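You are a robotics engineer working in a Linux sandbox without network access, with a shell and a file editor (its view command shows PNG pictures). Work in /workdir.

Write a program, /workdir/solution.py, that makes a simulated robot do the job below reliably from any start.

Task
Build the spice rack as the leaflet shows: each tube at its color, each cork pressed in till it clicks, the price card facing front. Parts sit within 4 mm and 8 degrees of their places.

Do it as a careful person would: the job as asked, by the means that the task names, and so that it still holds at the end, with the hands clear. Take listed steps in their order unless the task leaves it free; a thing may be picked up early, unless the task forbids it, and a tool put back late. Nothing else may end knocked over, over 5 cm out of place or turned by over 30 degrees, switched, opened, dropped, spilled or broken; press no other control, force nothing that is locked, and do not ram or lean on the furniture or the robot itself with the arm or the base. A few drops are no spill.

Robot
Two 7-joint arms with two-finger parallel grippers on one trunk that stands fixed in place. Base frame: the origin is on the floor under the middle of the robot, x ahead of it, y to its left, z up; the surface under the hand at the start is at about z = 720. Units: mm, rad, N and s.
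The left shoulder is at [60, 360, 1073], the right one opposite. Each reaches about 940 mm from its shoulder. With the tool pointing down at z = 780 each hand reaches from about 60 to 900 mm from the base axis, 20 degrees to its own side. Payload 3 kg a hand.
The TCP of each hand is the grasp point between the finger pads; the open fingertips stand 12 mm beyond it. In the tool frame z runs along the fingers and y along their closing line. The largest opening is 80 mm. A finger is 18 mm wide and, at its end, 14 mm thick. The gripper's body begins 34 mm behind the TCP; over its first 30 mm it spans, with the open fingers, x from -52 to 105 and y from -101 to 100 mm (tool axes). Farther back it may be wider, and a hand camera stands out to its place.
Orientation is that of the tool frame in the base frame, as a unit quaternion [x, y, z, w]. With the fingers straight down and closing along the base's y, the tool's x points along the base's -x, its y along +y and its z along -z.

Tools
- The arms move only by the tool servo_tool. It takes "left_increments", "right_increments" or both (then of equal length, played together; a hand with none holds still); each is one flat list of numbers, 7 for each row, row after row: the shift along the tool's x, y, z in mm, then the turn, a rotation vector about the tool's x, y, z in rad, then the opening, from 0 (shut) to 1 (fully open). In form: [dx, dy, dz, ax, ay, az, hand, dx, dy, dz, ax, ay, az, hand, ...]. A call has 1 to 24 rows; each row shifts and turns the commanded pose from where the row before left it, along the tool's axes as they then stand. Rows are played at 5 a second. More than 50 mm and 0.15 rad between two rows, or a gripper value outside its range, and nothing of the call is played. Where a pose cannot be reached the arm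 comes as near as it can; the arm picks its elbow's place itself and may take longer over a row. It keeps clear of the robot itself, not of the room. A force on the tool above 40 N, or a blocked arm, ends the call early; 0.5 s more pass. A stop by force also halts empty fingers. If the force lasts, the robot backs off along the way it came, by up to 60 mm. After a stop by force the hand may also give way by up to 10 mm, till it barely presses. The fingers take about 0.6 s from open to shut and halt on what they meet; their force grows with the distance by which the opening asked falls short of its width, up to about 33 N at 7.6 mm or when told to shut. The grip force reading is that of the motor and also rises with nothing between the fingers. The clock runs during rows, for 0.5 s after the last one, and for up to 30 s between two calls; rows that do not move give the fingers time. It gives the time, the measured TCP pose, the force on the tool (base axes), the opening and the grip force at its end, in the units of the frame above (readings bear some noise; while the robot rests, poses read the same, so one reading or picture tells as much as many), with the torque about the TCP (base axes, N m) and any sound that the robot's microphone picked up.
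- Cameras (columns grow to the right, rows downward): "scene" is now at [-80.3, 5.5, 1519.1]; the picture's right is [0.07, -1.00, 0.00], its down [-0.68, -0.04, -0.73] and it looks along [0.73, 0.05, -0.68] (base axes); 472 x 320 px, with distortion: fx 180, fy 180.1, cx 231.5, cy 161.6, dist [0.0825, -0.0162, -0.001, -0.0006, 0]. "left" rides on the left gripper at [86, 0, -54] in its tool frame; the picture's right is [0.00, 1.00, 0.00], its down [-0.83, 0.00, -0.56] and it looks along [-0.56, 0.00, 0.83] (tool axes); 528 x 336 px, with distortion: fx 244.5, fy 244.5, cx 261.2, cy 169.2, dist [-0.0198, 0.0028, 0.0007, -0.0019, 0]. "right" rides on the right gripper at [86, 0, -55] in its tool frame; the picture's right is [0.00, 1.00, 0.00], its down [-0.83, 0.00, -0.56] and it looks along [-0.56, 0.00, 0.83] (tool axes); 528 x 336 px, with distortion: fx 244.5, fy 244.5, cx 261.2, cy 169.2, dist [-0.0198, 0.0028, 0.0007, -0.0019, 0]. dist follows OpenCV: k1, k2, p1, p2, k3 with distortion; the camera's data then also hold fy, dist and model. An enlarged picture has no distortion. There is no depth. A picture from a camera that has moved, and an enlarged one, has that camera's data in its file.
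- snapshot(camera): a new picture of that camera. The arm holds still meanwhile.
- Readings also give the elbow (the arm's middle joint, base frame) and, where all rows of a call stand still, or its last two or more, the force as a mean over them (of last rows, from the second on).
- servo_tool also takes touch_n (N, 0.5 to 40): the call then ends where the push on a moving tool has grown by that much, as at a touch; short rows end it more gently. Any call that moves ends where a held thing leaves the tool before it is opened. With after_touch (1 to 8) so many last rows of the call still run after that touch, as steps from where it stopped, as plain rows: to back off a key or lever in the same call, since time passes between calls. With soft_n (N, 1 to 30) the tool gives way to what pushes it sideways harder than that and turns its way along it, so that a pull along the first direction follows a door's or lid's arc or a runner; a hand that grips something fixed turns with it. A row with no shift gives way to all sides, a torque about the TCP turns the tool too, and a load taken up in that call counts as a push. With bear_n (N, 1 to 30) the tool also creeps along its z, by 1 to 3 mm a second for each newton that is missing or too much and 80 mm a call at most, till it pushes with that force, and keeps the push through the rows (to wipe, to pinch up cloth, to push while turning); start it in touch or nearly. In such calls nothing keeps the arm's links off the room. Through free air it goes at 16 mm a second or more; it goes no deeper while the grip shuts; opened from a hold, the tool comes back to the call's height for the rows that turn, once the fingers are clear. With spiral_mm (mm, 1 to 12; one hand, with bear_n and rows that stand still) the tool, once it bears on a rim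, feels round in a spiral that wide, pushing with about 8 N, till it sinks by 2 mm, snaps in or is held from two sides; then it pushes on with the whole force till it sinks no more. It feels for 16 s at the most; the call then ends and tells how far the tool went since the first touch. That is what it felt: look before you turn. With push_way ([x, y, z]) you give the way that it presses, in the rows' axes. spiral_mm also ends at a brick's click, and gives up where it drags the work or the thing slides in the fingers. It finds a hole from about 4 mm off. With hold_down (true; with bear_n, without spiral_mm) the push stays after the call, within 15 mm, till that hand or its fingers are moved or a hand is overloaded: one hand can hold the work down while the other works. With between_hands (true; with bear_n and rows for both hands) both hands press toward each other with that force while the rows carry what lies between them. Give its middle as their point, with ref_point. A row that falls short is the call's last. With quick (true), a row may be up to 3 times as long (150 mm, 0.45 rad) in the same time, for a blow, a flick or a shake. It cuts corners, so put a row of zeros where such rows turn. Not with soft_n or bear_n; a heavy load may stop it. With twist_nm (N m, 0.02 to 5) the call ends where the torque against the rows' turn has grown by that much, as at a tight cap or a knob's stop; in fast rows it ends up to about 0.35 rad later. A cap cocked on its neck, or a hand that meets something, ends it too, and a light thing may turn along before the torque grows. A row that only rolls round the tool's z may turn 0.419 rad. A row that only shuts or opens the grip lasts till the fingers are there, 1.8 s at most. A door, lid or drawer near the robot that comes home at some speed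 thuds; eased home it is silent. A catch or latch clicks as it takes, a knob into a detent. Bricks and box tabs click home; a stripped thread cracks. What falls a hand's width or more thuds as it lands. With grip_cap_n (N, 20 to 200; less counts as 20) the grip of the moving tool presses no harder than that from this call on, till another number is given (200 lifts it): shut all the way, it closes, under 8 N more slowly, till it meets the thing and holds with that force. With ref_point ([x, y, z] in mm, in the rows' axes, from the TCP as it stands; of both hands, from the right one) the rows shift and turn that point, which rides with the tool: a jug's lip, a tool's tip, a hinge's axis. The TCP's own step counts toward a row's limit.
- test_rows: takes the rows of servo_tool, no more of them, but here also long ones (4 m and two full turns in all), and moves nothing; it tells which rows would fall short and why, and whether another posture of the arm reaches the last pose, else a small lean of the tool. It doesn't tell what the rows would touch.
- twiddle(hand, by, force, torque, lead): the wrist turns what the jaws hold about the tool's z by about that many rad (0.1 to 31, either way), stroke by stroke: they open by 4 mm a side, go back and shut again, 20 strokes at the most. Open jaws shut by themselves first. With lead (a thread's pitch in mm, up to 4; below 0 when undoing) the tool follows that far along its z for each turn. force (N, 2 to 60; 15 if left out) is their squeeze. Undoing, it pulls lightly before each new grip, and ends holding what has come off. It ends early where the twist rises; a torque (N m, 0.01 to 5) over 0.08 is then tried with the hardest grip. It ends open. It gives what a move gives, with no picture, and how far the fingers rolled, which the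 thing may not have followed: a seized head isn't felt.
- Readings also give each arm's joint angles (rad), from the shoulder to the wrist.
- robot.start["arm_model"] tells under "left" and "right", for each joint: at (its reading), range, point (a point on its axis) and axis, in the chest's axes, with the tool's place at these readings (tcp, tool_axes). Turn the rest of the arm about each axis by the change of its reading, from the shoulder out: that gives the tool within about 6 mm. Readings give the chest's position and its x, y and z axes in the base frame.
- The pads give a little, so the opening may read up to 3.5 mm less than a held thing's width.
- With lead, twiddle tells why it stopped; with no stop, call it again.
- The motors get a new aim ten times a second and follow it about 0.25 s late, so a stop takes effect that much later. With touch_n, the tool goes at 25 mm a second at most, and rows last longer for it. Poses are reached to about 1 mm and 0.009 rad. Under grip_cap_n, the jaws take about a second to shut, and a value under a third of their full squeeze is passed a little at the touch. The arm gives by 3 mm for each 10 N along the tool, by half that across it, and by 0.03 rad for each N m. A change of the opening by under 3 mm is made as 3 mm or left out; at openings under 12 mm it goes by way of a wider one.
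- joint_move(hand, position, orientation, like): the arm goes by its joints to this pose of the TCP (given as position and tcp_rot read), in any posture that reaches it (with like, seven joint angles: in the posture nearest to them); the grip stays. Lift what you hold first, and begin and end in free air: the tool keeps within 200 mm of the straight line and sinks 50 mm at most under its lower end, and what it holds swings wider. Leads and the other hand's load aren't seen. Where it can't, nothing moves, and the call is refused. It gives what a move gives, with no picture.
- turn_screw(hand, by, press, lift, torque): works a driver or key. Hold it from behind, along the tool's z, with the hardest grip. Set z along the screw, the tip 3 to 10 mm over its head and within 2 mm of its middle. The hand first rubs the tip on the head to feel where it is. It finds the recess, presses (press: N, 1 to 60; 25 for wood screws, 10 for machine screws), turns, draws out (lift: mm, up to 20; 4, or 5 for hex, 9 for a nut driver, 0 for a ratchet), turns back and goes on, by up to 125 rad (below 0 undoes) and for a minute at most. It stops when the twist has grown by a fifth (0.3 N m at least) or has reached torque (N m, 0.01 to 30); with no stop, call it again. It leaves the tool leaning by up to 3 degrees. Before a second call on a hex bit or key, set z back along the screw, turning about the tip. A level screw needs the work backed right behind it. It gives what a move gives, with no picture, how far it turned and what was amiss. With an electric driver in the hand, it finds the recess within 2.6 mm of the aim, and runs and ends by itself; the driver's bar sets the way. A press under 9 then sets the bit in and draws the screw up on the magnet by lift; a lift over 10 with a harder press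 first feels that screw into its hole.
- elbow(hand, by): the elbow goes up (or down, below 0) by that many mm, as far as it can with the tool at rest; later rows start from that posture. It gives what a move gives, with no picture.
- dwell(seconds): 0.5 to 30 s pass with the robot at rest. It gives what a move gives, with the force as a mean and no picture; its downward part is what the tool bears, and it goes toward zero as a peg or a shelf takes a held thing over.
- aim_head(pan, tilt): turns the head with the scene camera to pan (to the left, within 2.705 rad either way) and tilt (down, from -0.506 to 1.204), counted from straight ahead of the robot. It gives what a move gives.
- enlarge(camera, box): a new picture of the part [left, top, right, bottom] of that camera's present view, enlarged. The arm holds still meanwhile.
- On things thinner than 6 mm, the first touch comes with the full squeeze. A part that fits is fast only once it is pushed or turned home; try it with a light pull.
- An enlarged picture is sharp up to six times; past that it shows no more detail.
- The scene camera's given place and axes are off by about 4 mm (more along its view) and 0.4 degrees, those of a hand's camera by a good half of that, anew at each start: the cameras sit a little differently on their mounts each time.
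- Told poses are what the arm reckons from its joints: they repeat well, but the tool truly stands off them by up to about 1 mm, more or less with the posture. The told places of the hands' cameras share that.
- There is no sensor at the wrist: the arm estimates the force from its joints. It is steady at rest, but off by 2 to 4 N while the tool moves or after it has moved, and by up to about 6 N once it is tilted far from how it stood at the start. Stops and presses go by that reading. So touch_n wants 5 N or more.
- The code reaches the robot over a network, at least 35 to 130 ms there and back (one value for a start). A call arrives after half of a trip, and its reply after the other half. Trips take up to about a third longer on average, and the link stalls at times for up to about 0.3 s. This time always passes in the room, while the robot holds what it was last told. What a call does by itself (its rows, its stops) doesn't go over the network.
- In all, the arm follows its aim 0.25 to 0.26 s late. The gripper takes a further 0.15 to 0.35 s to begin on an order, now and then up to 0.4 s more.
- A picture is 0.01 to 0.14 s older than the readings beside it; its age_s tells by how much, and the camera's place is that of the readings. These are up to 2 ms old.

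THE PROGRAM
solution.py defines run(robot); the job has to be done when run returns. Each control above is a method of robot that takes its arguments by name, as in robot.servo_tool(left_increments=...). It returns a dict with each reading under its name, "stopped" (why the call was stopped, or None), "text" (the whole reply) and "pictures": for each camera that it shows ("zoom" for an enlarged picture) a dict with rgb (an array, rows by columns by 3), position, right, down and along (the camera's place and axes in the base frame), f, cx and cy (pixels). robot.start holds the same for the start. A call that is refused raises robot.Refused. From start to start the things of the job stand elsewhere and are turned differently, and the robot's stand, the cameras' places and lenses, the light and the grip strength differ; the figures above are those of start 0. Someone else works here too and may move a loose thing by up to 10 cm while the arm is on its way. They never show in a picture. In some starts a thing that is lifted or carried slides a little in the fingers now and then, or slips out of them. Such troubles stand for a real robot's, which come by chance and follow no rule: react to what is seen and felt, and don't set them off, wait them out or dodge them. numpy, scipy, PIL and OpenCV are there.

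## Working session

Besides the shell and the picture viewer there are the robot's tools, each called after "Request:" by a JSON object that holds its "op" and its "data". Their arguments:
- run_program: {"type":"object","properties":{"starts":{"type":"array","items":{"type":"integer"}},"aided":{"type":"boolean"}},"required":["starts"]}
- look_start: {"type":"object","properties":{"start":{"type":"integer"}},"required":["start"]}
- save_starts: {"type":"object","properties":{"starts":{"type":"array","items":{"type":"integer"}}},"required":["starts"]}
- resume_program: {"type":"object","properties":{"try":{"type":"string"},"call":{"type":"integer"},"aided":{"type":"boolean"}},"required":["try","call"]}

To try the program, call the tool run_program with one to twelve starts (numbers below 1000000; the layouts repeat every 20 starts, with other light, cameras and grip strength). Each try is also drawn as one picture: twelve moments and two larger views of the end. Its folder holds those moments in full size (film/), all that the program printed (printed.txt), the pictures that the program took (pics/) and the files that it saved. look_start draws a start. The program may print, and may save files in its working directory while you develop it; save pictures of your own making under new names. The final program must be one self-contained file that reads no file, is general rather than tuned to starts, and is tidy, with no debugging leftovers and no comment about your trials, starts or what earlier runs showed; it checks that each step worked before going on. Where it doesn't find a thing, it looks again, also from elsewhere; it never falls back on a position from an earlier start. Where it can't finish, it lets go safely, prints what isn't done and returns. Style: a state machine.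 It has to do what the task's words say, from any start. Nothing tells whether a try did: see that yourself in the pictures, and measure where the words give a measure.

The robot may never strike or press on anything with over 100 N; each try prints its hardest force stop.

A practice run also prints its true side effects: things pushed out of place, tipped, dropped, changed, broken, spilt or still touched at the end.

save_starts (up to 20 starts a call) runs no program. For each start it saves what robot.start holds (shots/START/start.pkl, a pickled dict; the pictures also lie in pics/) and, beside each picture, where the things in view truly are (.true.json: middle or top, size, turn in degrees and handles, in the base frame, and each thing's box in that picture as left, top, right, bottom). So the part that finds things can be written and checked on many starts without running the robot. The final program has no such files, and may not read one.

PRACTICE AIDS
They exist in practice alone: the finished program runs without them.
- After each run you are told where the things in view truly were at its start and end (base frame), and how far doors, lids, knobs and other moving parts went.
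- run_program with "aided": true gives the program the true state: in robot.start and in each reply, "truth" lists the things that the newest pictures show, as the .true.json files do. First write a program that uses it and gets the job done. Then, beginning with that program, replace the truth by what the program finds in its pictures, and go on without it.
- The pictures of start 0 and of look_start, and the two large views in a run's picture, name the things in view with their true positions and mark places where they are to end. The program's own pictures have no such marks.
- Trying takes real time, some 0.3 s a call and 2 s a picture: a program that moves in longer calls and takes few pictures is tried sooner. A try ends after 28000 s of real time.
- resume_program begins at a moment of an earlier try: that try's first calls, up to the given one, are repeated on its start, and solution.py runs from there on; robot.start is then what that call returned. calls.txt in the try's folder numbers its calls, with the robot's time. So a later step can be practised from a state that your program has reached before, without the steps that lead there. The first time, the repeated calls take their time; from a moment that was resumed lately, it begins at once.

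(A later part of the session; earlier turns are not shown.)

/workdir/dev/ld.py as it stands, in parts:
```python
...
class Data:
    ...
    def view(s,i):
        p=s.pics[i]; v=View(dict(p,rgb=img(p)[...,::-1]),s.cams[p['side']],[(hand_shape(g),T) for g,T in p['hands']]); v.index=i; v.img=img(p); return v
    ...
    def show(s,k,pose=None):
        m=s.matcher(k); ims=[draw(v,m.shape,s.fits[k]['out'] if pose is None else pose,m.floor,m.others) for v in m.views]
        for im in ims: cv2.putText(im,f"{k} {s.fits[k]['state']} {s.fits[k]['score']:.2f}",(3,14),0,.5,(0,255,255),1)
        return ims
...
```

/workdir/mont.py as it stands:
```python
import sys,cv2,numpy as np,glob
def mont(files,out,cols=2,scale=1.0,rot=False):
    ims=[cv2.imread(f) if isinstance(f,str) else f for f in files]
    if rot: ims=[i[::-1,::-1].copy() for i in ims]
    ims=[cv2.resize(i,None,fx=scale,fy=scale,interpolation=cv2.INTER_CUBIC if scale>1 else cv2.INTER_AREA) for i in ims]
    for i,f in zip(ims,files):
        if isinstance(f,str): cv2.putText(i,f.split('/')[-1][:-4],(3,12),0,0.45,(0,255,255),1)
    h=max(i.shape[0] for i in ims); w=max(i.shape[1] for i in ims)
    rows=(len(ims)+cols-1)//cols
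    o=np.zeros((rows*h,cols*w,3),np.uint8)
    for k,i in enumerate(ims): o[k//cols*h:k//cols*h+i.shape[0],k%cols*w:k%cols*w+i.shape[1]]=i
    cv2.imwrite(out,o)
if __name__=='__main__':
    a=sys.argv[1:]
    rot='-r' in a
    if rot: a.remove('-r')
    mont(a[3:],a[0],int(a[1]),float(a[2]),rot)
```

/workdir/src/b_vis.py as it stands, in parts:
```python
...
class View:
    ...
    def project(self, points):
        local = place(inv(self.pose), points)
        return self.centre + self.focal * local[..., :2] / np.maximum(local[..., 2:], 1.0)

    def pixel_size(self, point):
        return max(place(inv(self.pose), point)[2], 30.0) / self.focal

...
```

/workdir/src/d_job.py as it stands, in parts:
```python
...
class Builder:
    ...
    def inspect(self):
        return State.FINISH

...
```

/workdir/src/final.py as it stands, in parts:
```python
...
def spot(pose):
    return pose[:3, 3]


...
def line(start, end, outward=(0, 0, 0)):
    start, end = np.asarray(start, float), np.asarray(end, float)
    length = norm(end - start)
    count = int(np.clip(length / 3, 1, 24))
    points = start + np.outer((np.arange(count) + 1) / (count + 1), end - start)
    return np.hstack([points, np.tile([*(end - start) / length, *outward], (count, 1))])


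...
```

```bash
cd /workdir; cat src/d_job.py
```

```text
# ---------------------------------------------------------------- the kit

@dataclass(frozen=True)
class Kind:
    name: str
    shape: Shape
    count: int
    width: float      # between the pads
    room: float       # beside each pad as the fingers come and go
    sunk: float       # how deep it stands in its holder
    symmetry: float   # the least turn about the vertical that leaves it looking the same; 0 if round
    grips: tuple      # heading against the part, pitch, and the grasp point ahead of and above its middle


ENDS = Kind("end", END, 2, 12, 10, 12, 180, ((0, 12, 2, 24), (0, 40, -10, 16)))
RAILS = Kind("rail", RAIL, 1, 52, 10, 0, 180, ((-90, 25, 0, 4), (90, 25, 0, 4)))
TUBES = Kind("tube", TUBE, 8, 22, 5, 26, 0, ((0, 30, -3, 42),))
CORKS = Kind("cork", CORK, 8, 24, 5, 10, 0, ((0, 35, -4, 13),))
CARDS = Kind("card", CARD, 1, 60, 8, 16, 180, ((0, 40, -3, 15),))
COLOURS = {"end": WALNUT, "rail": WOOD, "cork": WOOD, "card": WHITE, **SPICES}


@dataclass(eq=False)
class Place:
    """Where a part goes; depth is its way from the mouth to the seat."""
    name: str
    kind: Kind
    pose: np.ndarray
    depth: float
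    in_rack: bool = True
    attempts: int = 0


@dataclass(eq=False)
class Part:
    name: str
    kind: Kind
    pose: np.ndarray
    home: Place
    at: Place = None


@dataclass
class Transfer:
    part: Part
    goal: Place
    arm: Arm
    hold: np.ndarray    # the part in the tool's frame
    pick: np.ndarray    # the part's pose as it is taken
    seat: np.ndarray    # and as it is to end
    misses: int = 0


class State(Enum):
    SURVEY = auto()
    CHOOSE = auto()
    SEARCH = auto()
    LOCATE = auto()
    GRASP = auto()
    CARRY = auto()
    ALIGN = auto()
    INSERT = auto()
    PRESS = auto()
    RELEASE = auto()
    VERIFY = auto()
    RECOVER = auto()
    INSPECT = auto()
    FINISH = auto()


TABLE_HEIGHT = 720.0
LOOKOUTS = ((540, 220, 1020), (480, 380, 1060), (620, 160, 1060))
SEEN = 0.3
TOUCH = 7.0
LOOK_HEIGHT = 55.0
NUDGES = ((0, 0), (0, 0), (1.2, 0), (-1.2, 0), (0, 1.2), (0, -1.2))


# ---------------------------------------------------------------- the job

class Builder:
    def __init__(self, robot):
        self.link = Link(robot)
        self.arms = [Arm(self.link, "left"), Arm(self.link, "right")]
        self.base = self.ground = self.job = None
        self.parts, self.places = [], []
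        self.troubles = 0

    def run(self):
        state = State.SURVEY
        while state:
            try:
                state = getattr(self, state.name.lower())()
            except Trouble as trouble:
                print(f"{state.name.lower()}: {trouble}")
                self.troubles += 1
                state = None if state is State.FINISH else State.RECOVER if self.troubles < 10 else State.FINISH

    # ---- looking

    @property
    def board(self):
        return spot(self.base)[2] + BASE.low[2]

    def other(self, arm):
        return self.arms[arm is self.arms[0]]

    def look(self, arm, point=None, span=np.inf):
        point = place(arm.pose, 100 * Z) if point is None else point
        picture = self.link.picture(arm.side, arm.box_around(point, span))
        return View(picture, arm.camera, [(hand_shape(each.gap), each.pose) for each in self.arms])

    def matcher(self, part, views, floor=-np.inf):
        others = [(each.kind.shape, each.pose) for each in self.parts if each is not part and each.pose is not None]
        return Matcher(part.kind.shape, COLOURS[part.name], views, floor, others)

    def travel(self, arm, target):
        arm.travel(target, self.board + 165)

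    def stand_by(self, arm):
        """Takes the arm to its side, from where its camera overlooks the rack."""
        station = self.base @ frame((-235, 370 * arm.sign, 210)) @ attitude(180 - 55 * arm.sign, -45)
        if norm(spot(arm.pose) - spot(station)) > 5:
            self.travel(arm, station)

    def look_down(self, arm, point, heading, height=300):
        pose = frame((point[0], point[1], self.board + height)) @ attitude(heading, 30) @ frame(-spot(arm.mount))
        self.travel(arm, pose)
        return self.look(arm, np.array([point[0], point[1], self.board]), 0.95 * height)

    def scan(self, arm):
        """Views from above of the arm's half of the board."""
        low, high = self.ground.min(axis=0), self.ground.max(axis=0)
        middle, half = (low + high) / 2, (high - low) / 2
        views = [self.look_down(arm, middle + half * (ahead, aside * arm.sign, 0), heading * arm.sign)
                 for ahead, aside, heading in ((-0.3, 0.68, 0), (0.35, 0.68, 0), (0.3, 0.15, -45), (-0.3, 0.15, -20))]
        self.stand_by(arm)
        return views

    def find_board(self, views):
        """Learns the board's colour in each camera; gives a grid of the points on it."""
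        corners = []
        for view in views:
            mask = cv2.morphologyEx(view.board_pixels().astype(np.uint8), cv2.MORPH_OPEN, np.ones((5, 5)))
            count, labels, stats, _ = cv2.connectedComponentsWithStats(mask)
            if count < 2 or stats[1:, cv2.CC_STAT_AREA].max() < 0.03 * mask.size:
                return None
            board = labels == 1 + stats[1:, cv2.CC_STAT_AREA].argmax()
            view.camera.board = np.median(view.colours[board], axis=0)
            corners.append(view.on_plane(cv2.convexHull(np.argwhere(board)[:, ::-1])[:, 0], TABLE_HEIGHT + 10))
        low, high = np.vstack(corners).min(axis=0), np.vstack(corners).max(axis=0)
        return np.array([(x, y, 0) for x in np.arange(low[0], high[0], 4) for y in np.arange(low[1], high[1], 4)])

    def find_base(self, views):
        matcher = Matcher(BASE, WOOD, views)
        points = np.vstack([self.ground[::3] + (TABLE_HEIGHT + height) * Z for height in (0, 18, 36)])
        seeds = matcher.seeds(points, [turn(Z, heading) for heading in range(-40, 41, 4)], 5)
        fits = [matcher.fit(seed, (12, 20, 12, 0, 0, 2), (5, 5, 5, 0, 0, 2), count=1, grid=4) for seed in seeds]
        best = max(fits, key=lambda fit: fit.score, default=None)
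        return best.pose if best and best.score > SEEN else None

    def find_standing(self, kind, views):
        """The poses of parts of this kind that stand in their holders, leaving out the known ones."""
        known = [(BASE, self.base)] + [(part.kind.shape, part.pose) for part in self.parts if part.pose is not None]
        height = self.board - kind.shape.low[2] + (12 if kind is RAILS else 1)
        points = self.ground + height * Z
        for shape, pose in known:
            points = points[~shape.contains(place(inv(pose), points * (1, 1, 0) + spot(pose) * Z), 8)]
        matcher = Matcher(kind.shape, COLOURS.get(kind.name), views, height + kind.shape.low[2] + kind.sunk, known)
        spin = np.degrees(8 / kind.shape.high[:2].max())
        rests = [turn(Z, heading) for heading in np.arange(-90, 90, spin)] if kind.symmetry else [np.eye(4)]
        spans = (8, 8, 0, 0, 0, spin if kind.symmetry else 0)
        guesses = [matcher.guesses(seed, frame(spot(seed)), spans, 1)[0]
                   for seed in matcher.seeds(points, rests, 5 + 4 * kind.count)]
        slack = (3, 3, 3, 0, 0, 3 if kind.symmetry else 0)
        fits = [matcher.refine(guess, frame(spot(guess)), slack) for guess in guesses]
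        poses = []
        for fit in sorted(fits, key=lambda fit: -fit.score):
            if fit.score > SEEN and not any(kind.shape.contains(spot(inv(pose) @ fit.pose), 14) for pose in poses):
                poses.append(fit.pose)
        return poses[:kind.count - sum(part.kind is kind for part in self.parts)]

    def read_labels(self, views):
        """The colours of the swatches on the base's front, hole by hole."""
        colours = []
        for y in HOLES:
            points = place(self.base, [(BASE.low[0], y + along, z) for along in range(-10, 11, 2) for z in (3.2, 4, 4.8)])
            colours.append(np.mean([view.colour_at(points) for view in views if view.sees(points).all()], axis=0))
        return name_colours(colours)

    def spice_colour(self, pose, views):
        points = place(pose, TUBE.core)
        nearest = min(views, key=lambda view: (not view.sees(points).all(), norm((spot(view.pose) - spot(pose))[:2])))
        return nearest.colour_at(points)

    def list_places(self, labels):
        """The rack's places in the order of the leaflet's steps."""
        def seat(x, y, z):
            return self.base @ frame((x, y, BASE.high[2] + z))

        holes = dict(zip(labels, HOLES))
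        return ([Place("end", ENDS, seat(ROW, y, 25), 11) for y in END_SLOTS]
                + [Place("rail", RAILS, seat(ROW, 0, 54), 11)]
                + [Place(name, TUBES, seat(ROW, holes[name], 38), 70) for name in SPICES]
                + [Place("cork", CORKS, seat(ROW, y, 90), 10) for y in HOLES]
                + [Place("card", CARDS, seat(CARD_SLOT, 0, 13), 12)])

    # ---- planning

    def plan(self, part, goal):
        """A transfer by an arm and a grip that reach both the part and the goal, or None."""
        kind = part.kind
        for arm in sorted(self.arms, key=lambda arm: norm(spot(part.pose) - arm.shoulder)):
            for heading, pitch, ahead, above in kind.grips:
                hold = inv(turn(Z, heading) @ frame((ahead, 0, above)) @ attitude(0, pitch))
                pick, seat = self.facing(part.pose, kind, arm), self.facing(goal.pose, kind, arm, goal.in_rack)
                if min(arm.spare_reach(pose @ inv(hold)) for pose in (pick, seat)) > 5:
                    return Transfer(part, goal, arm, hold, pick, seat)
        return None

    def facing(self, pose, kind, arm, in_rack=False):
        """The same pose, turned within the part's symmetry so that it suits the arm."""
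        heading = arm.bearing_to(spot(pose))
        if in_rack and not kind.symmetry:
            outermost = arm.sign * spot(inv(self.base) @ pose)[1] > HOLES[0] - 10
            heading = bearing(self.base[:3, 0]) - arm.sign * (45 if outermost else 55)
        spin = heading - bearing(pose[:3, 0])
        return pose @ turn(Z, kind.symmetry * round(spin / kind.symmetry) if kind.symmetry else spin)

    def relay(self, spares, goal):
        """A transfer to an empty holder from which the other arm can take the part on to the goal."""
        taken = [part.at for part in self.parts]
        for home in [part.home for part in self.parts if part.name == goal.name and part.home not in taken]:
            if self.plan(Part(goal.name, goal.kind, home.pose, home), goal):
                return next(filter(None, (self.plan(part, home) for part in spares)), None)
        return None

    def clear_height(self, job):
        """How high the part's foot has to be to pass over what stands near its way."""
        way = np.linspace(spot(job.pick), spot(job.seat), 20)[:, :2]
        tops = [spot(pose)[2] + job.part.kind.shape.low[2] + depth
                for pose, depth in ((job.pick, job.part.kind.sunk), (job.seat, job.goal.depth))]
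        for part in self.parts:
            if part is not job.part and part.pose is not None:
                near = norm(part.kind.shape.high[:2]) + norm(job.part.kind.shape.high[:2]) + 15
                if norm(way - spot(part.pose)[:2], axis=1).min() < near:
                    tops.append(spot(part.pose)[2] + part.kind.shape.high[2])
        return max(tops) + 25

    def holding(self):
        return self.job.arm.opening == 0 and abs(self.job.arm.gap - self.job.part.kind.width) < 4

    def short_of_seat(self):
        job = self.job
        return spot(job.arm.pose @ job.hold)[2] - spot(job.seat)[2]

    # ---- the states

    def survey(self):
        for x, y, z in LOOKOUTS:
            for arm in sorted(self.arms, key=lambda arm: arm.sign * spot(arm.pose)[1]):
                arm.travel(frame((x, arm.sign * y, z)) @ attitude(180, -10), z)
            wide = [self.look(arm) for arm in self.arms]
            self.ground = self.find_board(wide)
            self.base = None if self.ground is None else self.find_base(wide)
            if self.base is not None:
                break
        else:
            return State.FINISH
        fronts = [self.look(arm, spot(self.base), 250) for arm in self.arms]
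        for arm in self.arms:
            self.stand_by(arm)
        sides, tops = [self.look(arm, spot(self.base), 210) for arm in self.arms], []
        for arm in self.arms:
            tops += self.scan(arm)
        self.base, _ = calibrate(fronts + sides + tops, self.base)
        self.places = self.list_places(self.read_labels(fronts))
        for kind in (RAILS, ENDS, CARDS, CORKS, TUBES):
            poses = self.find_standing(kind, tops)
            names = name_colours([self.spice_colour(pose, tops) for pose in poses]) if kind is TUBES else [kind.name] * 8
            for name, pose in zip(names, poses):
                home = Place(name, kind, pose, kind.sunk, in_rack=False)
                self.parts.append(Part(name, kind, pose, home, home))
        return State.CHOOSE

    def choose(self):
        taken = [part.at for part in self.parts]
        goal = next((each for each in self.places if each not in taken), None)
        if goal is None:
            return State.INSPECT
        goal.attempts += 1
        if goal.attempts > 6:
            return State.FINISH
        spares = sorted((part for part in self.parts
                         if part.name == goal.name and part.pose is not None and part.at not in self.places),
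                        key=lambda part: abs(spot(inv(goal.pose) @ part.pose)[1]))
        self.job = next(filter(None, (self.plan(part, goal) for part in spares)), None) or self.relay(spares, goal)
        return State.LOCATE if self.job else State.SEARCH

    def search(self):
        return State.FINISH

    def locate(self):
        job = self.job
        part, arm, kind = job.part, job.arm, job.part.kind
        self.stand_by(self.other(arm))
        arm.opening = min(kind.width + 2 * kind.room + 6, arm.FULL_GAP)
        self.travel(arm, raised(job.pick @ inv(job.hold), LOOK_HEIGHT))
        view = self.look(arm, spot(part.pose), 2 * kind.shape.high[:2].max() + 60)
        spin = 3 if kind.symmetry else 0
        fit = self.matcher(part, [view], spot(part.pose)[2] + kind.shape.low[2] + kind.sunk).fit(
            part.pose, (8, 8, 0, 0, 0, spin), (3, 3, 0.5, 0, 0, spin))
        if fit.score < SEEN:
            part.pose = part.at = None
            return State.SEARCH
        part.pose, job.pick = fit.pose, self.facing(fit.pose, kind, arm)
        if part.at:
            part.at.pose = fit.pose
        return State.GRASP

    def grasp(self):
        job = self.job
        arm, target = job.arm, job.pick @ inv(job.hold)
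        arm.go(raised(target, 30), 20)
        if arm.feel(spot(target) - spot(arm.aim), 12, 5):
            raise Trouble(f"the fingers met something at the {job.part.name}")
        grasped = arm.pose
        arm.grip(0, grip_cap_n=20 if job.part.kind is CARDS else 200)
        if not self.holding():
            raise Trouble(f"the fingers missed the {job.part.name}")
        job.hold = frame((spot(inv(grasped) @ job.pick) - spot(job.hold)) * (1, 0, 1)) @ job.hold
        job.part.at = None
        return State.CARRY

    def carry(self):
        job = self.job
        job.arm.go(raised(job.arm.aim, job.part.kind.sunk + 8), 8)
        height = self.clear_height(job) - job.part.kind.shape.low[2] + spot(inv(job.hold))[2]
        job.arm.travel(raised(job.seat, job.goal.depth + 25) @ inv(job.hold), height)
        return State.ALIGN

    def align(self):
        job = self.job
        arm, kind = job.arm, job.part.kind
        if not self.holding():
            raise Trouble(f"the {job.part.name} has left the fingers")
        expected = arm.pose @ job.hold
        span = 2 * kind.shape.radius + 50
        views = [self.look(arm, spot(expected), span - 2 * kind.shape.high[2]),
                 self.look(self.other(arm), spot(expected), min(span, 230))]
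        fit = self.matcher(job.part, views).fit(expected, (16, 0, 20, 0, 22, 0), (5, 0.5, 5, 0.15, 5, 0.15), arm.pose)
        if fit.score > SEEN:
            job.hold = inv(arm.pose) @ fit.pose
        if arm.spare_reach(job.seat @ inv(job.hold)) < 0 or job.misses >= len(NUDGES):
            if not job.goal.in_rack:
                return State.FINISH
            job.pick, job.goal, job.misses = job.seat, job.part.home, 0
            job.seat = self.facing(job.goal.pose, kind, arm)
            return State.CARRY
        return State.INSERT

    def insert(self):
        job = self.job
        arm, kind = job.arm, job.part.kind
        above = raised(job.seat @ frame((*NUDGES[job.misses], 0)), job.goal.depth + 5)
        arm.settle(above @ inv(job.hold), place(above, kind.shape.low * Z))
        arm.feel(-Z * (self.short_of_seat() + (-4 if kind is CARDS else 4)), TOUCH)
        if not self.holding():
            raise Trouble(f"the {job.part.name} has left the fingers")
        if self.short_of_seat() < 6:
            return State.PRESS if kind is CORKS and job.goal.in_rack else State.RELEASE
        job.misses += 1
        arm.go(raised(arm.aim, job.goal.depth + 20 - self.short_of_seat()), 8)
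        return State.ALIGN

    def press(self):
        arm = self.job.arm
        for force in (22, 30):
            arm.feel(-40 * Z, force, 2)
            if "snap" in arm.heard or "click" in arm.heard:
                break
        return State.RELEASE

    def release(self):
        job = self.job
        job.arm.grip(job.part.kind.width + 2 * job.part.kind.room)
        job.arm.go(raised(job.arm.aim, LOOK_HEIGHT), 15)
        job.part.pose, job.part.at = job.seat, job.goal
        return State.VERIFY

    def verify(self):
        job = self.job
        part, kind = job.part, job.part.kind
        span = 2 * kind.shape.radius + 40
        views = [self.look(arm, spot(job.seat), min(span, 230)) for arm in self.arms]
        floor = spot(job.seat)[2] + kind.shape.low[2] + (job.goal.depth if kind is CORKS else 12 * (kind is not RAILS))
        fit = self.matcher(part, views, floor).fit(job.seat, (2, 2, 12, 0, 0, 0), (2, 2, 2, 2, 2, 2 * bool(kind.symmetry)))
        if fit.score < SEEN:
            print("not seen", part.name)
        if not job.goal.in_rack:
            part.home = job.goal
        return State.CHOOSE

    def recover(self):
        return State.FINISH

    def inspect(self):
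        return State.FINISH

    def finish(self):
        if self.base is not None:
            for arm in self.arms:
                self.stand_by(arm)
        taken = [part.at for part in self.parts]
        missing = [each.name for each in self.places if each not in taken]
        print("not done: " + ", ".join(missing) if missing else "the rack is built")


def run(robot):
    Builder(robot).run()
```

```bash
cd /workdir; cat dev/ld.py dev/sub.py dev/lg.sh; sh dev/lg.sh 013_start0 | grep -v "^ #.*\[\]$" | tail -60; ls runs/013_start0 runs/013_start0/film
```

```text
import sys,pickle,time,glob
sys.path.insert(0,'/workdir')
exec(open('/workdir/src/final.py').read())
from mont import mont
np.set_printoptions(precision=2,suppress=True,linewidth=200)
def img(p): return cv2.imdecode(p['jpg'],1)
class Data:
    def __init__(s,run):
        s.dir=glob.glob(f'/workdir/runs/{run}*')[0]; s.d=pickle.load(open(s.dir+'/data.pkl','rb')); s.pics=s.d['pics']; s.fits=s.d['fits']; s.base=s.d['base']
        s.cams={h:Camera(c,b) for h,(c,b) in s.d['cams'].items()}
    def view(s,i):
        p=s.pics[i]; v=View(dict(p,rgb=img(p)[...,::-1]),s.cams[p['side']],[(hand_shape(g),T) for g,T in p['hands']]); v.index=i; v.img=img(p); return v
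    def matcher(s,k):
        f=s.fits[k]; return Matcher(globals()[f['shape']],f['colour'],[s.view(i) for i in f['views']],f['floor'],[(globals()[n],p) for n,p in f['others']])
    def show(s,k,pose=None):
        m=s.matcher(k); ims=[draw(v,m.shape,s.fits[k]['out'] if pose is None else pose,m.floor,m.others) for v in m.views]
        for im in ims: cv2.putText(im,f"{k} {s.fits[k]['state']} {s.fits[k]['score']:.2f}",(3,14),0,.5,(0,255,255),1)
        return ims
def draw(view,shape,pose,floor=-np.inf,others=(),im=None,col=(255,0,255)):
    if im is None: im=view.img.copy()
    o=view.outline(shape,pose,floor,others)
    for u,r in zip(view.project(place(pose,o[:,:3])),o):
        cv2.circle(im,tuple(np.round(u).astype(int).tolist()),1,col if r[6:].any() else (255,255,0),-1)
    return im
def sub(f,a,b):
    f='/workdir/src/'+f; s=open(f).read(); assert s.count(a)==1,(a,s.count(a)); open(f,'w').write(s.replace(a,b))
def between(f,a,b,new):
    f='/workdir/src/'+f; s=open(f).read(); i=s.index(a); j=s.index(b,i+1); open(f,'w').write(s[:i]+new+s[j:])
# usage: lg.sh run  -> compact log
sed -e 's/true //; s/yaw //; s/  */ /g; s/\[ /[/g; s/the force on the tool changed by as much[^"'"'"']*/TOUCH/; s/stopped: stopped in//' $(ls -d /workdir/runs/$1* | head -1)/log.txt | grep -v -e '^ part' -e '^ places' -e 'BASE'
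 insert -> RELEASE short 1.4 [824.0, 19.0, 785.0] -144.0 tilt 1 err [-0.1 -0.5 1.1]
 fit43 TUBE v[57, 58] s=0.59 at [823.5 18.7 784.6] d [-0.6 0.2 -0.1] [0.2 -0.1 -0. ] [824.0, 20.0, 785.0] -144.0 tilt 0 err [-0.5 -1.3 -0.4] 0.4s
== black left -> [823.7 -15.9 784.7] call 222 t352
 fit44 TUBE v[59] s=0.46 at [766.1 391.7 778.7] d [-0.3 -0.4 0.1] [0. 0. 0.] [767.0, 393.0, 779.0] -90.0 tilt 0 err [-0.9 -1.3 -0.3] 0.2s
 fit45 TUBE v[60, 61] s=0.37 at [824.4 -16.3 879.7] d [1.3 0.2 0.2] [-0. 0.5 -0. ] [825.0, -16.0, 879.0] -147.0 tilt 1 err [-0.6 -0.3 0.7] 0.5s
 insert -> RELEASE short 1.0 [824.0, -15.0, 785.0] -148.0 tilt 1 err [0.1 -0.6 0.7]
 fit46 TUBE v[62, 63] s=0.58 at [823.9 -15.3 784.7] d [-0.3 0.5 -0. ] [-0.1 0.2 0. ] [825.0, -14.0, 785.0] -148.0 tilt 0 err [-1.1 -1.3 -0.3] 0.3s
== purple left -> [823.7 -49.9 784.7] call 243 t384
 fit47 TUBE v[64] s=0.44 at [856.3 444. 778.8] d [0.1 -0.2 -0. ] [0. 0. 0.] [857.0, 445.0, 779.0] -90.0 tilt 0 err [-0.7 -1. -0.2] 0.2s
 fit48 TUBE v[65, 66] s=0.47 at [823.8 -52.4 882.2] d [2.6 1.3 -0.1] [0.1 -0.4 0. ] [824.0, -51.0, 881.0] -151.0 tilt 0 err [-0.2 -1.4 1.2] 0.6s
 #262 t414 l {'touch_n': 7.0} [820.7, -45.2, 826.4] F[1.1, 0.6, -1.1] gap 21.4 ["stopped in row 3 (left hand): TOUCH's line, as far along as the tool got"]
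 insert -> RELEASE short 1.4 [823.0, -49.0, 785.0] -151.0 tilt 1 err [-0.2 -1.3 1.1]
 fit49 TUBE v[67, 68] s=0.54 at [823. -49.9 784.6] d [-0.4 -0.6 -0.2] [0.3 0.7 0. ] [824.0, -49.0, 785.0] -151.0 tilt 0 err [-1. -0.9 -0.4] 0.3s
== cork left -> [823.6 188.1 836.7] call 266 t417
 fit50 CORK v[69] s=0.74 at [746.9 -156.5 743.1] d [-0. -0.8 0.1] [0. 0. 0.] [747.0, -155.0, 744.0] 90.0 tilt 0 err [-0.1 -1.5 -0.9] 0.1s
 fit51 CORK v[70, 71] s=0.52 at [824.9 188.3 872.4] d [0.2 -0. -1. ] [0. 2.5 0. ] [825.0, 188.0, 873.0] 81.0 tilt 2 err [-0.1 0.3 -0.6] 0.3s
 #282 t438 l {'touch_n': 7.0} [821.6, 190.1, 861.0] F[0.8, -0.7, -0.5] gap 23.0 ["stopped in row 5 (left hand): TOUCH's line, as far along as the tool got"]
 insert -> ALIGN short 29.6 [823.0, 188.0, 867.0] 81.0 tilt 2 err [0.2 0.1 -0.7]
 fit52 CORK v[72, 73] s=0.51 at [823. 188.3 866.4] d [0.1 -0. -0.1] [0. -1.1 0. ] [823.0, 188.0, 867.0] 81.0 tilt 2 err [0. 0.3 -0.6] 0.3s
 #290 t446 l {'touch_n': 7.0} [822.0, 191.5, 855.0] F[2.0, -0.5, -1.6] gap 23.0 ["stopped in row 7 (left hand): TOUCH's line, as far along as the tool got"]
 insert -> PRESS short 4.3 [824.0, 189.0, 838.0] 79.0 tilt 0 err [0.1 0.5 2.9]
 #291 t448 l {'touch_n': 22} [824.1, 191.7, 849.1] F[0.6, -0.8, -1.2] gap 23.0 ['heard: snap', "stopped in row 12 (left hand): TOUCH's line, as far along as the tool got"]
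 press -> RELEASE short -1.6 [826.0, 189.0, 837.0] 79.0 tilt 1 err [0.3 0.6 -1.9]
 fit53 CORK v[74, 75] s=0.56 at [824.2 188.4 837.2] d [0.2 0.6 0.5] [-0.1 0.1 0. ] [825.0, 190.0, 837.0] 79.0 tilt 0 err [-0.8 -1.6 0.2] 0.3s
== cork right -> [746.9 -156.5 743.1] call 295 t452
 fit54 CORK v[76] s=0.76 at [811.5 -155.8 743.5] d [-0.3 0. 0.1] [0. 0. 0.] [747.0, -207.0, 744.0] 90.0 tilt 0 err [64.5 51.2 -0.5] 0.1s
 fit55 CORK v[77, 78] s=0.65 at [746.6 -156. 778.2] d [0.9 -0.2 0. ] [0. -1.8 0. ] [747.0, -207.0, 744.0] 90.0 tilt 0 err [-0.4 51. 34.2] 0.3s
 #312 t480 r {'touch_n': 7.0} [743.8, -157.8, 758.5] F[2.2, -1.0, -0.2] gap 23.0 ["stopped in row 7 (right hand): TOUCH's line, as far along as the tool got"]
 insert -> RELEASE short 2.3 [747.0, -207.0, 744.0] 90.0 tilt 0 err [1. 50.7 1.4]
 fit56 CORK v[79, 80] s=0.81 at [746.5 -156.3 743.3] d [-0.3 0.3 0.2] [-0. 0.9 -0. ] [747.0, -207.0, 744.0] 90.0 tilt 0 err [-0.5 50.7 -0.7] 0.4s
== cork left -> [823.6 154.1 836.7] call 316 t484
 fit57 CORK v[81] s=0.73 at [746.6 -156.9 743.2] d [-0.3 -0.3 0.2] [0. 0. -0.] [747.0, -207.0, 744.0] 90.0 tilt 0 err [-0.4 50.1 -0.8] 0.2s
 fit58 CORK v[82, 83] s=0.51 at [823. 154.6 871.8] d [-0.8 0.1 -0.6] [0. 2.4 0. ] [825.0, 190.0, 837.0] 79.0 tilt 0 err [-2. -35.4 34.8] 0.3s
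 #333 t515 l {'touch_n': 7.0} [822.4, 155.8, 852.9] F[1.0, -0.3, -1.0] gap 23.0 ["stopped in row 7 (left hand): TOUCH's line, as far along as the tool got"]
 insert -> PRESS short 1.3 [825.0, 190.0, 837.0] 79.0 tilt 0 err [-1.2 -36.3 1. ]
 #334 t518 l {'touch_n': 22} [823.1, 156.5, 849.1] F[1.4, 0.1, -0.7] gap 23.0 ['heard: snap', "stopped in row 11 (left hand): TOUCH's line, as far along as the tool got"]
 press -> RELEASE short -2.5 [825.0, 190.0, 837.0] 79.0 tilt 0 err [-0.4 -35.6 -2.8]
 fit59 CORK v[84, 85] s=0.55 at [823. 154.2 837. ] d [-0.4 -0.5 0.3] [-0.6 -0.2 -0. ] [825.0, 190.0, 837.0] 79.0 tilt 0 err [-2. -35.8 -0. ] 0.4s
== cork right -> [746.6 -156.9 743.2] call 338 t521
 fit60 CORK v[86] s=0.75 at [747.1 -207.9 741.5] d [0.4 -0.4 0. ] [0. 0. 0.] [747.0, -207.0, 744.0] 90.0 tilt 0 err [0.1 -0.9 -2.5] 0.2s
 fit61 CORK v[87, 88] s=0.63 at [746.7 -156.7 781.6] d [3.2 -0.2 -2.2] [0. -6.1 0. ] [747.0, -156.0, 781.0] 95.0 tilt 0 err [-0.3 -0.7 0.6] 0.4s
 #355 t549 r {'touch_n': 7.0} [743.6, -157.8, 767.8] F[2.9, -0.8, 0.7] gap 23.0 ["stopped in row 5 (right hand): TOUCH's line, as far along as the tool got"]
 insert -> ALIGN short 28.3 [746.0, -156.0, 771.0] 95.0 tilt 6 err [0.3 -0.6 0.5]
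 fit62 CORK v[89, 90] s=0.68 at [746.4 -156.6 771.5] d [-0. 0. 0.1] [0. 0.3 0. ] [746.0, -156.0, 771.0] 95.0 tilt 6 err [0.4 -0.6 0.5] 0.4s
 #362 t556 r {'touch_n': 7.0} [743.4, -159.0, 768.1] F[1.1, -0.7, 3.5] gap 23.0 ["stopped in row 5 (right hand): TOUCH's line, as far along as the tool got"]
 insert -> ALIGN short 30.8 [748.0, -157.0, 772.0] 95.0 tilt 5 err [0.5 -0.5 2.1]
 fit63 CORK v[91, 92] s=0.66 at [747.9 -157.8 772.2] d [-0.9 0.1 1.2] [-0. -3.8 -0. ] [748.0, -157.0, 772.0] 95.0 tilt 5 err [-0.1 -0.8 0.2] 0.4s
 #368 t562 r {'touch_n': 7.0} [745.7, -158.2, 769.6] F[4.2, -1.1, 1.2] gap 23.0 ["stopped in row 6 (right hand): TOUCH's line, as far along as the tool got"]
 insert -> ALIGN short 29.1 [748.0, -155.0, 772.0] 95.0 tilt 8 err [-0. -1. 0.4]
 fit64 CORK v[93, 94] s=0.66 at [747.9 -156. 772.4] d [-0.6 -0. -0.3] [-0. 2.7 -0. ] [748.0, -155.0, 772.0] 95.0 tilt 8 err [-0.1 -1. 0.4] 0.4s
 #374 t568 r {'touch_n': 7.0} [742.5, -158.9, 770.6] F[1.5, -2.1, 3.6] gap 23.0 ["stopped in row 5 (right hand): TOUCH's line, as far along as the tool got"]
 insert -> ALIGN short 29.7 [748.0, -157.0, 773.0] 96.0 tilt 6 err [-0.6 -0.3 -0. ]
 fit65 CORK v[95, 96] s=0.64 at [747.4 -157.5 772.9] d [-0. 0.2 0.1] [-0. -0.5 -0. ] [748.0, -157.0, 773.0] 96.0 tilt 6 err [-0.6 -0.5 -0.1] 0.4s
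 #381 t575 r {'touch_n': 7.0} [743.3, -156.3, 770.5] F[2.1, 0.5, 0.0] gap 23.0 ["stopped in row 4 (right hand): TOUCH's line, as far along as the tool got"]
 insert -> ALIGN short 28.4 [746.0, -154.0, 772.0] 95.0 tilt 6 err [-0.4 -1.1 -0.4]
 fit66 CORK v[97, 98] s=0.67 at [745.9 -155. 771.7] d [0. -0. 0.] [-0. 1. -0.] [746.0, -154.0, 772.0] 95.0 tilt 6 err [-0.1 -1. -0.3] 0.4s
 #386 t580 r {'touch_n': 7.0} [743.7, -159.3, 769.0] F[0.5, -0.8, -0.7] gap 23.0 ["stopped in row 5 (right hand): TOUCH's line, as far along as the tool got"]
 insert -> ALIGN short 28.8 [746.0, -157.0, 772.0] 95.0 tilt 5 err [0.5 -1.1 0. ]
 fit67 CORK v[99, 100] s=0.67 at [746. -157.9 771.8] d [-0.2 -0.4 0. ] [0. -1.3 0. ] [746.0, -157.0, 772.0] 95.0 tilt 5 err [-0. -0.9 -0.2] 0.4s
end 589.2 calls 391
runs/013_start0:
calls.txt
data.pkl
film
film.png
log.txt
pics
printed.txt
solution.py

runs/013_start0/film:
00_0s.png
01_26s.png
02_49s.png
03_89s.png
04_116s.png
05_149s.png
06_199s.png
07_251s.png
08_314s.png
09_390s.png
10_482s.png
11_589s.png
```

View /workdir/start0/pics/000_scene.png

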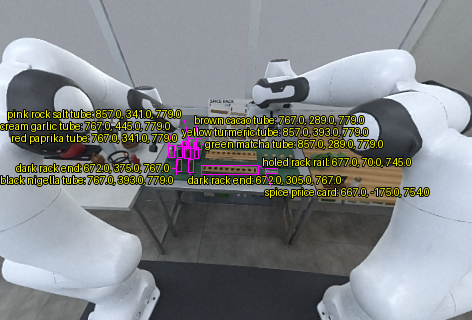

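View /workdir/runs/013_start0/film.png

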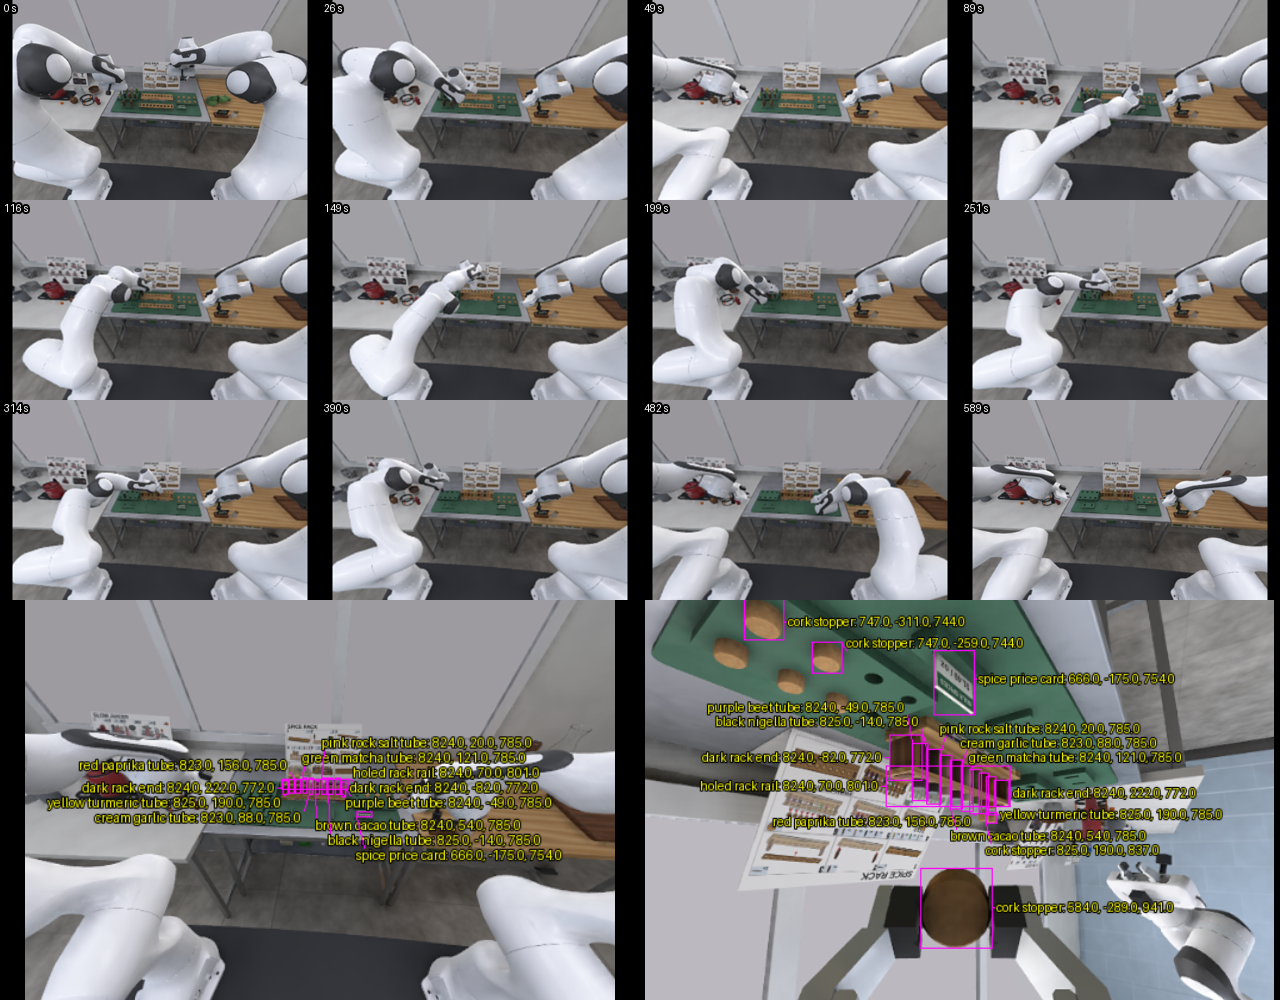

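```bash
cd /workdir; cat mont.py; cat dev/reach.py; cat > dev/v1.py <<'E'
exec(open('/workdir/dev/ld.py').read())
D=Data('013_start0')
ims=[]
for k in (51,52,60,61,62,63):
    ims+=D.show(k)
mont(ims,'/tmp/a.png',3) if False else None
import inspect; print(inspect.signature(mont))
E
python3 dev/v1.py
```

```text
import sys,cv2,numpy as np,glob
def mont(files,out,cols=2,scale=1.0,rot=False):
    ims=[cv2.imread(f) if isinstance(f,str) else f for f in files]
    if rot: ims=[i[::-1,::-1].copy() for i in ims]
    ims=[cv2.resize(i,None,fx=scale,fy=scale,interpolation=cv2.INTER_CUBIC if scale>1 else cv2.INTER_AREA) for i in ims]
    for i,f in zip(ims,files):
        if isinstance(f,str): cv2.putText(i,f.split('/')[-1][:-4],(3,12),0,0.45,(0,255,255),1)
    h=max(i.shape[0] for i in ims); w=max(i.shape[1] for i in ims)
    rows=(len(ims)+cols-1)//cols
    o=np.zeros((rows*h,cols*w,3),np.uint8)
    for k,i in enumerate(ims): o[k//cols*h:k//cols*h+i.shape[0],k%cols*w:k%cols*w+i.shape[1]]=i
    cv2.imwrite(out,o)
if __name__=='__main__':
    a=sys.argv[1:]
    rot='-r' in a
    if rot: a.remove('-r')
    mont(a[3:],a[0],int(a[1]),float(a[2]),rot)
import numpy as np
from lib0 import *
def margin(h,p,yaw,pitch):
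    z=ori(yaw,pitch)[:,2]; v=np.array(p,float)-207*z-[60,360 if h=='L' else -360,1073]
    a=v@z; r=np.linalg.norm(v-a*z)
    return 719.4-np.hypot(a,r-88)
def row(name,h,p,yaw):
    if yaw is None: yaw=np.degrees(np.arctan2(p[1]-(360 if h=='L' else -360),p[0]-60))
    print(f'{name:14s}{h} {str(p):18s} yaw {yaw:5.0f}',' '.join(f'{margin(h,p,yaw,t):5.0f}' for t in (0,10,20,25,30,35,40,45,50,60)))
if __name__=='__main__':
    print(' '*44,(0,10,20,25,30,35,40,45,50,60))
    row('end R','L',(824,-82,790),0);row('end R hi','L',(824,-82,820),0);row('end L','L',(824,222,790),0)
    for y in (70,90,104): row('rail','L',(824,y,805),-90)
    row('tube pick','L',(857,445,820),None);row('tube pick hi','L',(857,445,930),None)
    for y in (189,87,-49):
        for yaw in (-45,-60,-90): row('tube','L',(824,y,828),yaw)
    row('tube hi','L',(824,-49,930),-45)
    for y in (-49,19,53,87,121,155): row('cork','R',(824,y,848),45)
    row('cork pick','L',(747,-155,757),None);row('cork pick','L',(747,-207,757),None);row('cork pick','R',(812,-155,757),None)
    row('card','R',(782,70,775),0);row('card','L',(782,70,775),0);row('card pick','L',(667,-175,770),0)
(files, out, cols=2, scale=1.0, rot=False)
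```

```bash
cd /workdir; cat > dev/v1.py <<'E'
exec(open('/workdir/dev/ld.py').read())
D=Data('013_start0')
ims=[]
for i in (69,70,71,74,75,86,87,88,90):
    ims.append(D.view(i).img)
mont(ims,'/tmp/a.png',3,1.0)
print(ims[0].shape)
E
python3 dev/v1.py; cd dev; python3 reach.py
```

```text
(335, 528, 3)
                                             (0, 10, 20, 25, 30, 35, 40, 45, 50, 60)
end R         L (824, -82, 790)    yaw     0   -79   -51   -27   -17    -9    -1     4     9    12    15
end R hi      L (824, -82, 820)    yaw     0   -77   -48   -23   -13    -4     4    11    16    19    23
end L         L (824, 222, 790)    yaw     0    27    58    84    95   104   110   115   117   118   114
rail          L (824, 70, 805)     yaw   -90   -12    -1     8    11    14    16    17    18    18    16
rail          L (824, 90, 805)     yaw   -90    -5     5    13    16    18    20    21    22    21    19
rail          L (824, 104, 805)    yaw   -90    -1     9    16    19    21    23    24    24    23    20
tube pick     L (857, 445, 820)    yaw     6     4    37    65    77    87    94   100   103   104    99
tube pick hi  L (857, 445, 930)    yaw     6     3    39    71    85    98   108   117   124   128   130
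tube          L (824, 189, 828)    yaw   -45    23    52    75    86    94   102   108   113   116   120
tube          L (824, 189, 828)    yaw   -60    23    46    65    73    80    86    91    96    99   102
tube          L (824, 189, 828)    yaw   -90    23    30    35    36    37    37    37    36    35    30
tube          L (824, 87, 828)     yaw   -45    -5    25    51    62    71    79    85    90    93    96
tube          L (824, 87, 828)     yaw   -60    -5    20    42    51    60    67    72    77    81    85
tube          L (824, 87, 828)     yaw   -90    -5     6    14    18    20    22    24    25    25    23
tube          L (824, -49, 828)    yaw   -45   -60   -28    -1    11    21    29    35    40    43    44
tube          L (824, -49, 828)    yaw   -60   -60   -32    -7     3    12    20    26    31    35    40
tube          L (824, -49, 828)    yaw   -90   -60   -45   -32   -26   -21   -17   -14   -11   -10    -8
tube hi       L (824, -49, 930)    yaw   -45   -62   -28     3    17    29    39    48    55    60    66
cork          R (824, -49, 848)    yaw    45   -18    14    40    52    62    70    77    82    86    89
cork          R (824, 19, 848)     yaw    45   -46   -14    14    26    36    45    52    57    60    62
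cork          R (824, 53, 848)     yaw    45   -61   -29    -1    11    22    30    37    42    45    47
cork          R (824, 87, 848)     yaw    45   -78   -45   -17    -5     6    14    21    26    30    31
cork          R (824, 121, 848)    yaw    45   -96   -62   -34   -22   -11    -2     5    10    13    13
cork          R (824, 155, 848)    yaw    45  -114   -81   -52   -40   -29   -20   -13    -8    -5    -5
cork pick     L (747, -155, 757)   yaw   -37   -59   -28    -2     8    17    23    27    29    29    22
cork pick     L (747, -207, 757)   yaw   -40   -91   -59   -33   -23   -14    -8    -3    -1    -1    -8
cork pick     R (812, -155, 757)   yaw    15    19    50    75    85    93    99   102   103   102    93
card          R (782, 70, 775)     yaw     0   -38   -11    12    21    29    36    41    45    48    51
card          L (782, 70, 775)     yaw     0    23    53    77    87    95   101   106   109   111   111
card pick     L (667, -175, 770)   yaw     0    -8    16    35    43    50    56    61    64    67    70
```

View /tmp/a.png

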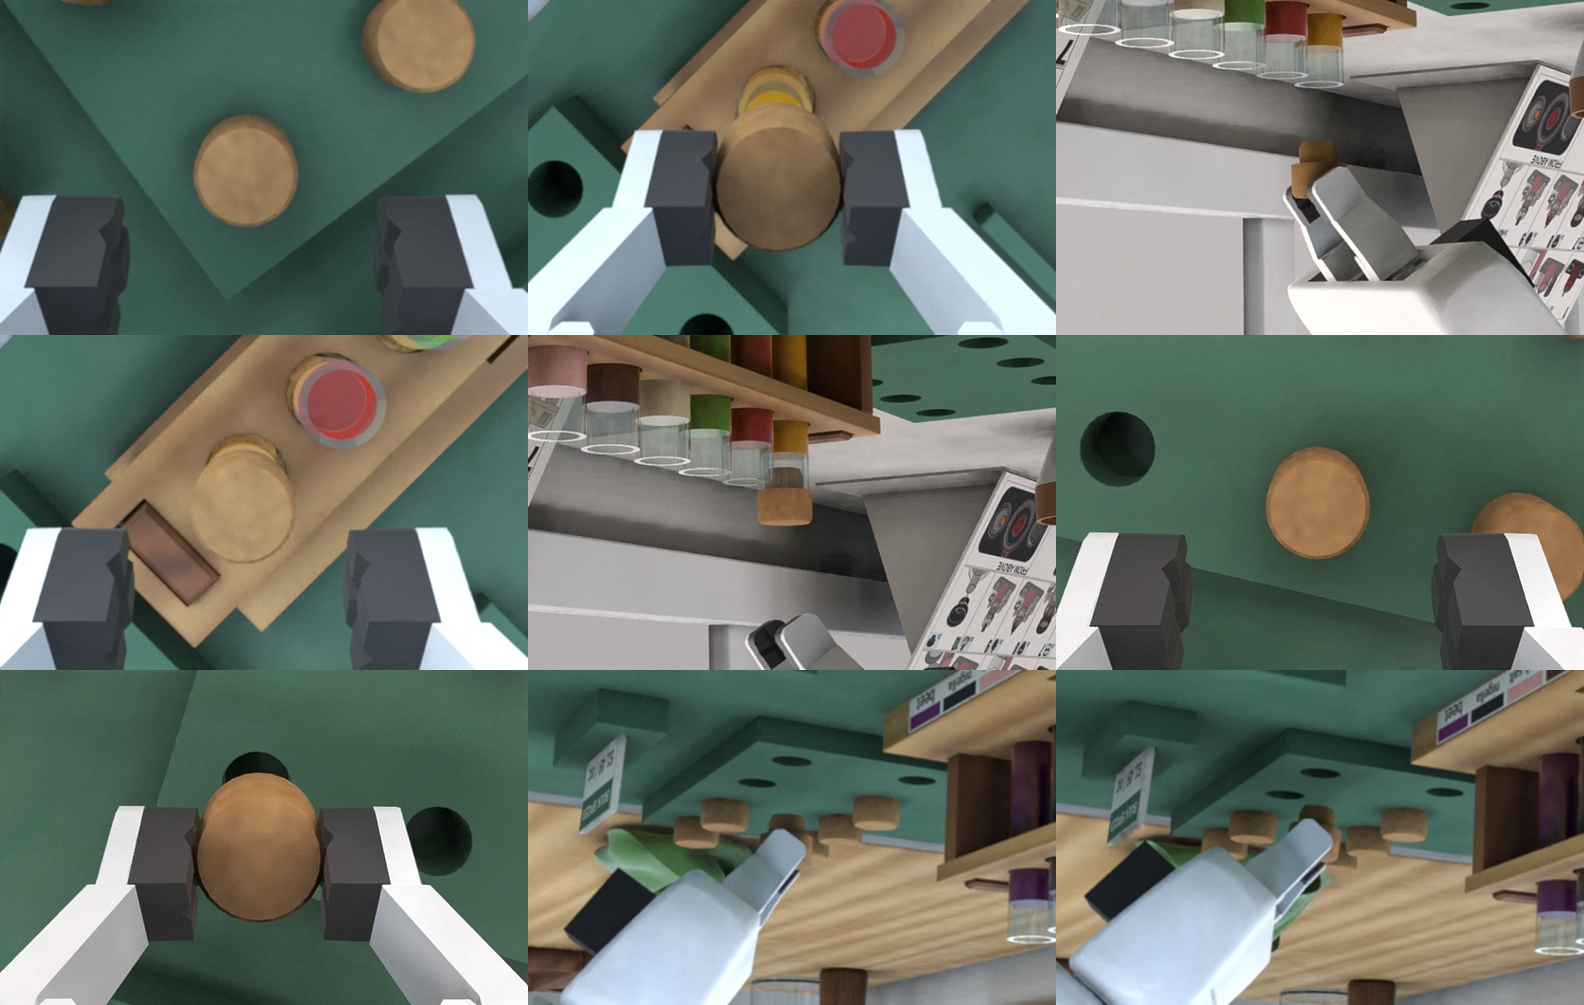

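```bash
cd /workdir; cat > dev/v1.py <<'E'
exec(open('/workdir/dev/ld.py').read())
D=Data('013_start0')
def crop(v,p,mm,S=520):
    c=v.project(np.array(p,float)); k=v.pixel_size(np.array(p,float)); s=S/(mm/k)
    M=np.array([[-s,0,S/2+s*c[0]],[0,-s,S/2+s*c[1]]]); im=cv2.warpAffine(v.img,M,(S,S),flags=cv2.INTER_CUBIC)
    for t in range(0,mm+1,1):
        L=12 if t%5==0 else 5; u=int(t*S/mm); cv2.line(im,(u,S//2-L//2),(u,S//2+L//2),(0,255,255),1) if t%5==0 else None; cv2.line(im,(u,0),(u,L),(0,255,255),1); cv2.line(im,(0,u),(L,u),(0,255,255),1)
    return im
ims=[crop(D.view(71),spot(D.fits[51]['out']),40),crop(D.view(75),spot(D.fits[53]['out']),40),crop(D.view(83),spot(D.fits[58]['out']),40),
 crop(D.view(86),spot(D.fits[60]['out'])+[0,0,12],40),crop(D.view(86),(747,-156,742),40),crop(D.view(74),(824,155,835),40)]
mont(ims,'/tmp/a.png',3,1.0)
E
python3 dev/v1.py; grep -n -m3 -A3 "^38[4-7]" runs/013_start0/calls.txt | cut -c1-200
cat > solution.py <<'E'
import numpy as np
from scipy.spatial.transform import Rotation
def run(robot):
    r=robot.start
    R=Rotation.from_quat(r['right_tcp_rot']).as_matrix()
    way=(np.array([0,0,-1.])@R).tolist()
    print(r['right_position'],r['clock'])
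    r=robot.servo_tool(right_increments=[0,0,0,0,0,0,0]*2,bear_n=10,spiral_mm=3,push_way=way)
    print([l for l in r['text'].split('\n') if not l.startswith(('left','chest','head','truth'))],r['stopped'])
    r=robot.servo_tool(right_increments=[0,0,0,0,0,0,0]*2)
    print(r['right_position'],r['right_ft_force'],r['clock'])
E
```

```text
384:384 576.6 s enlarge
385:385 578.4 s servo_tool
386:386 580.0 s servo_tool
387-387 581.6 s servo_tool
388-388 581.7 s enlarge
389-389 581.8 s enlarge
```

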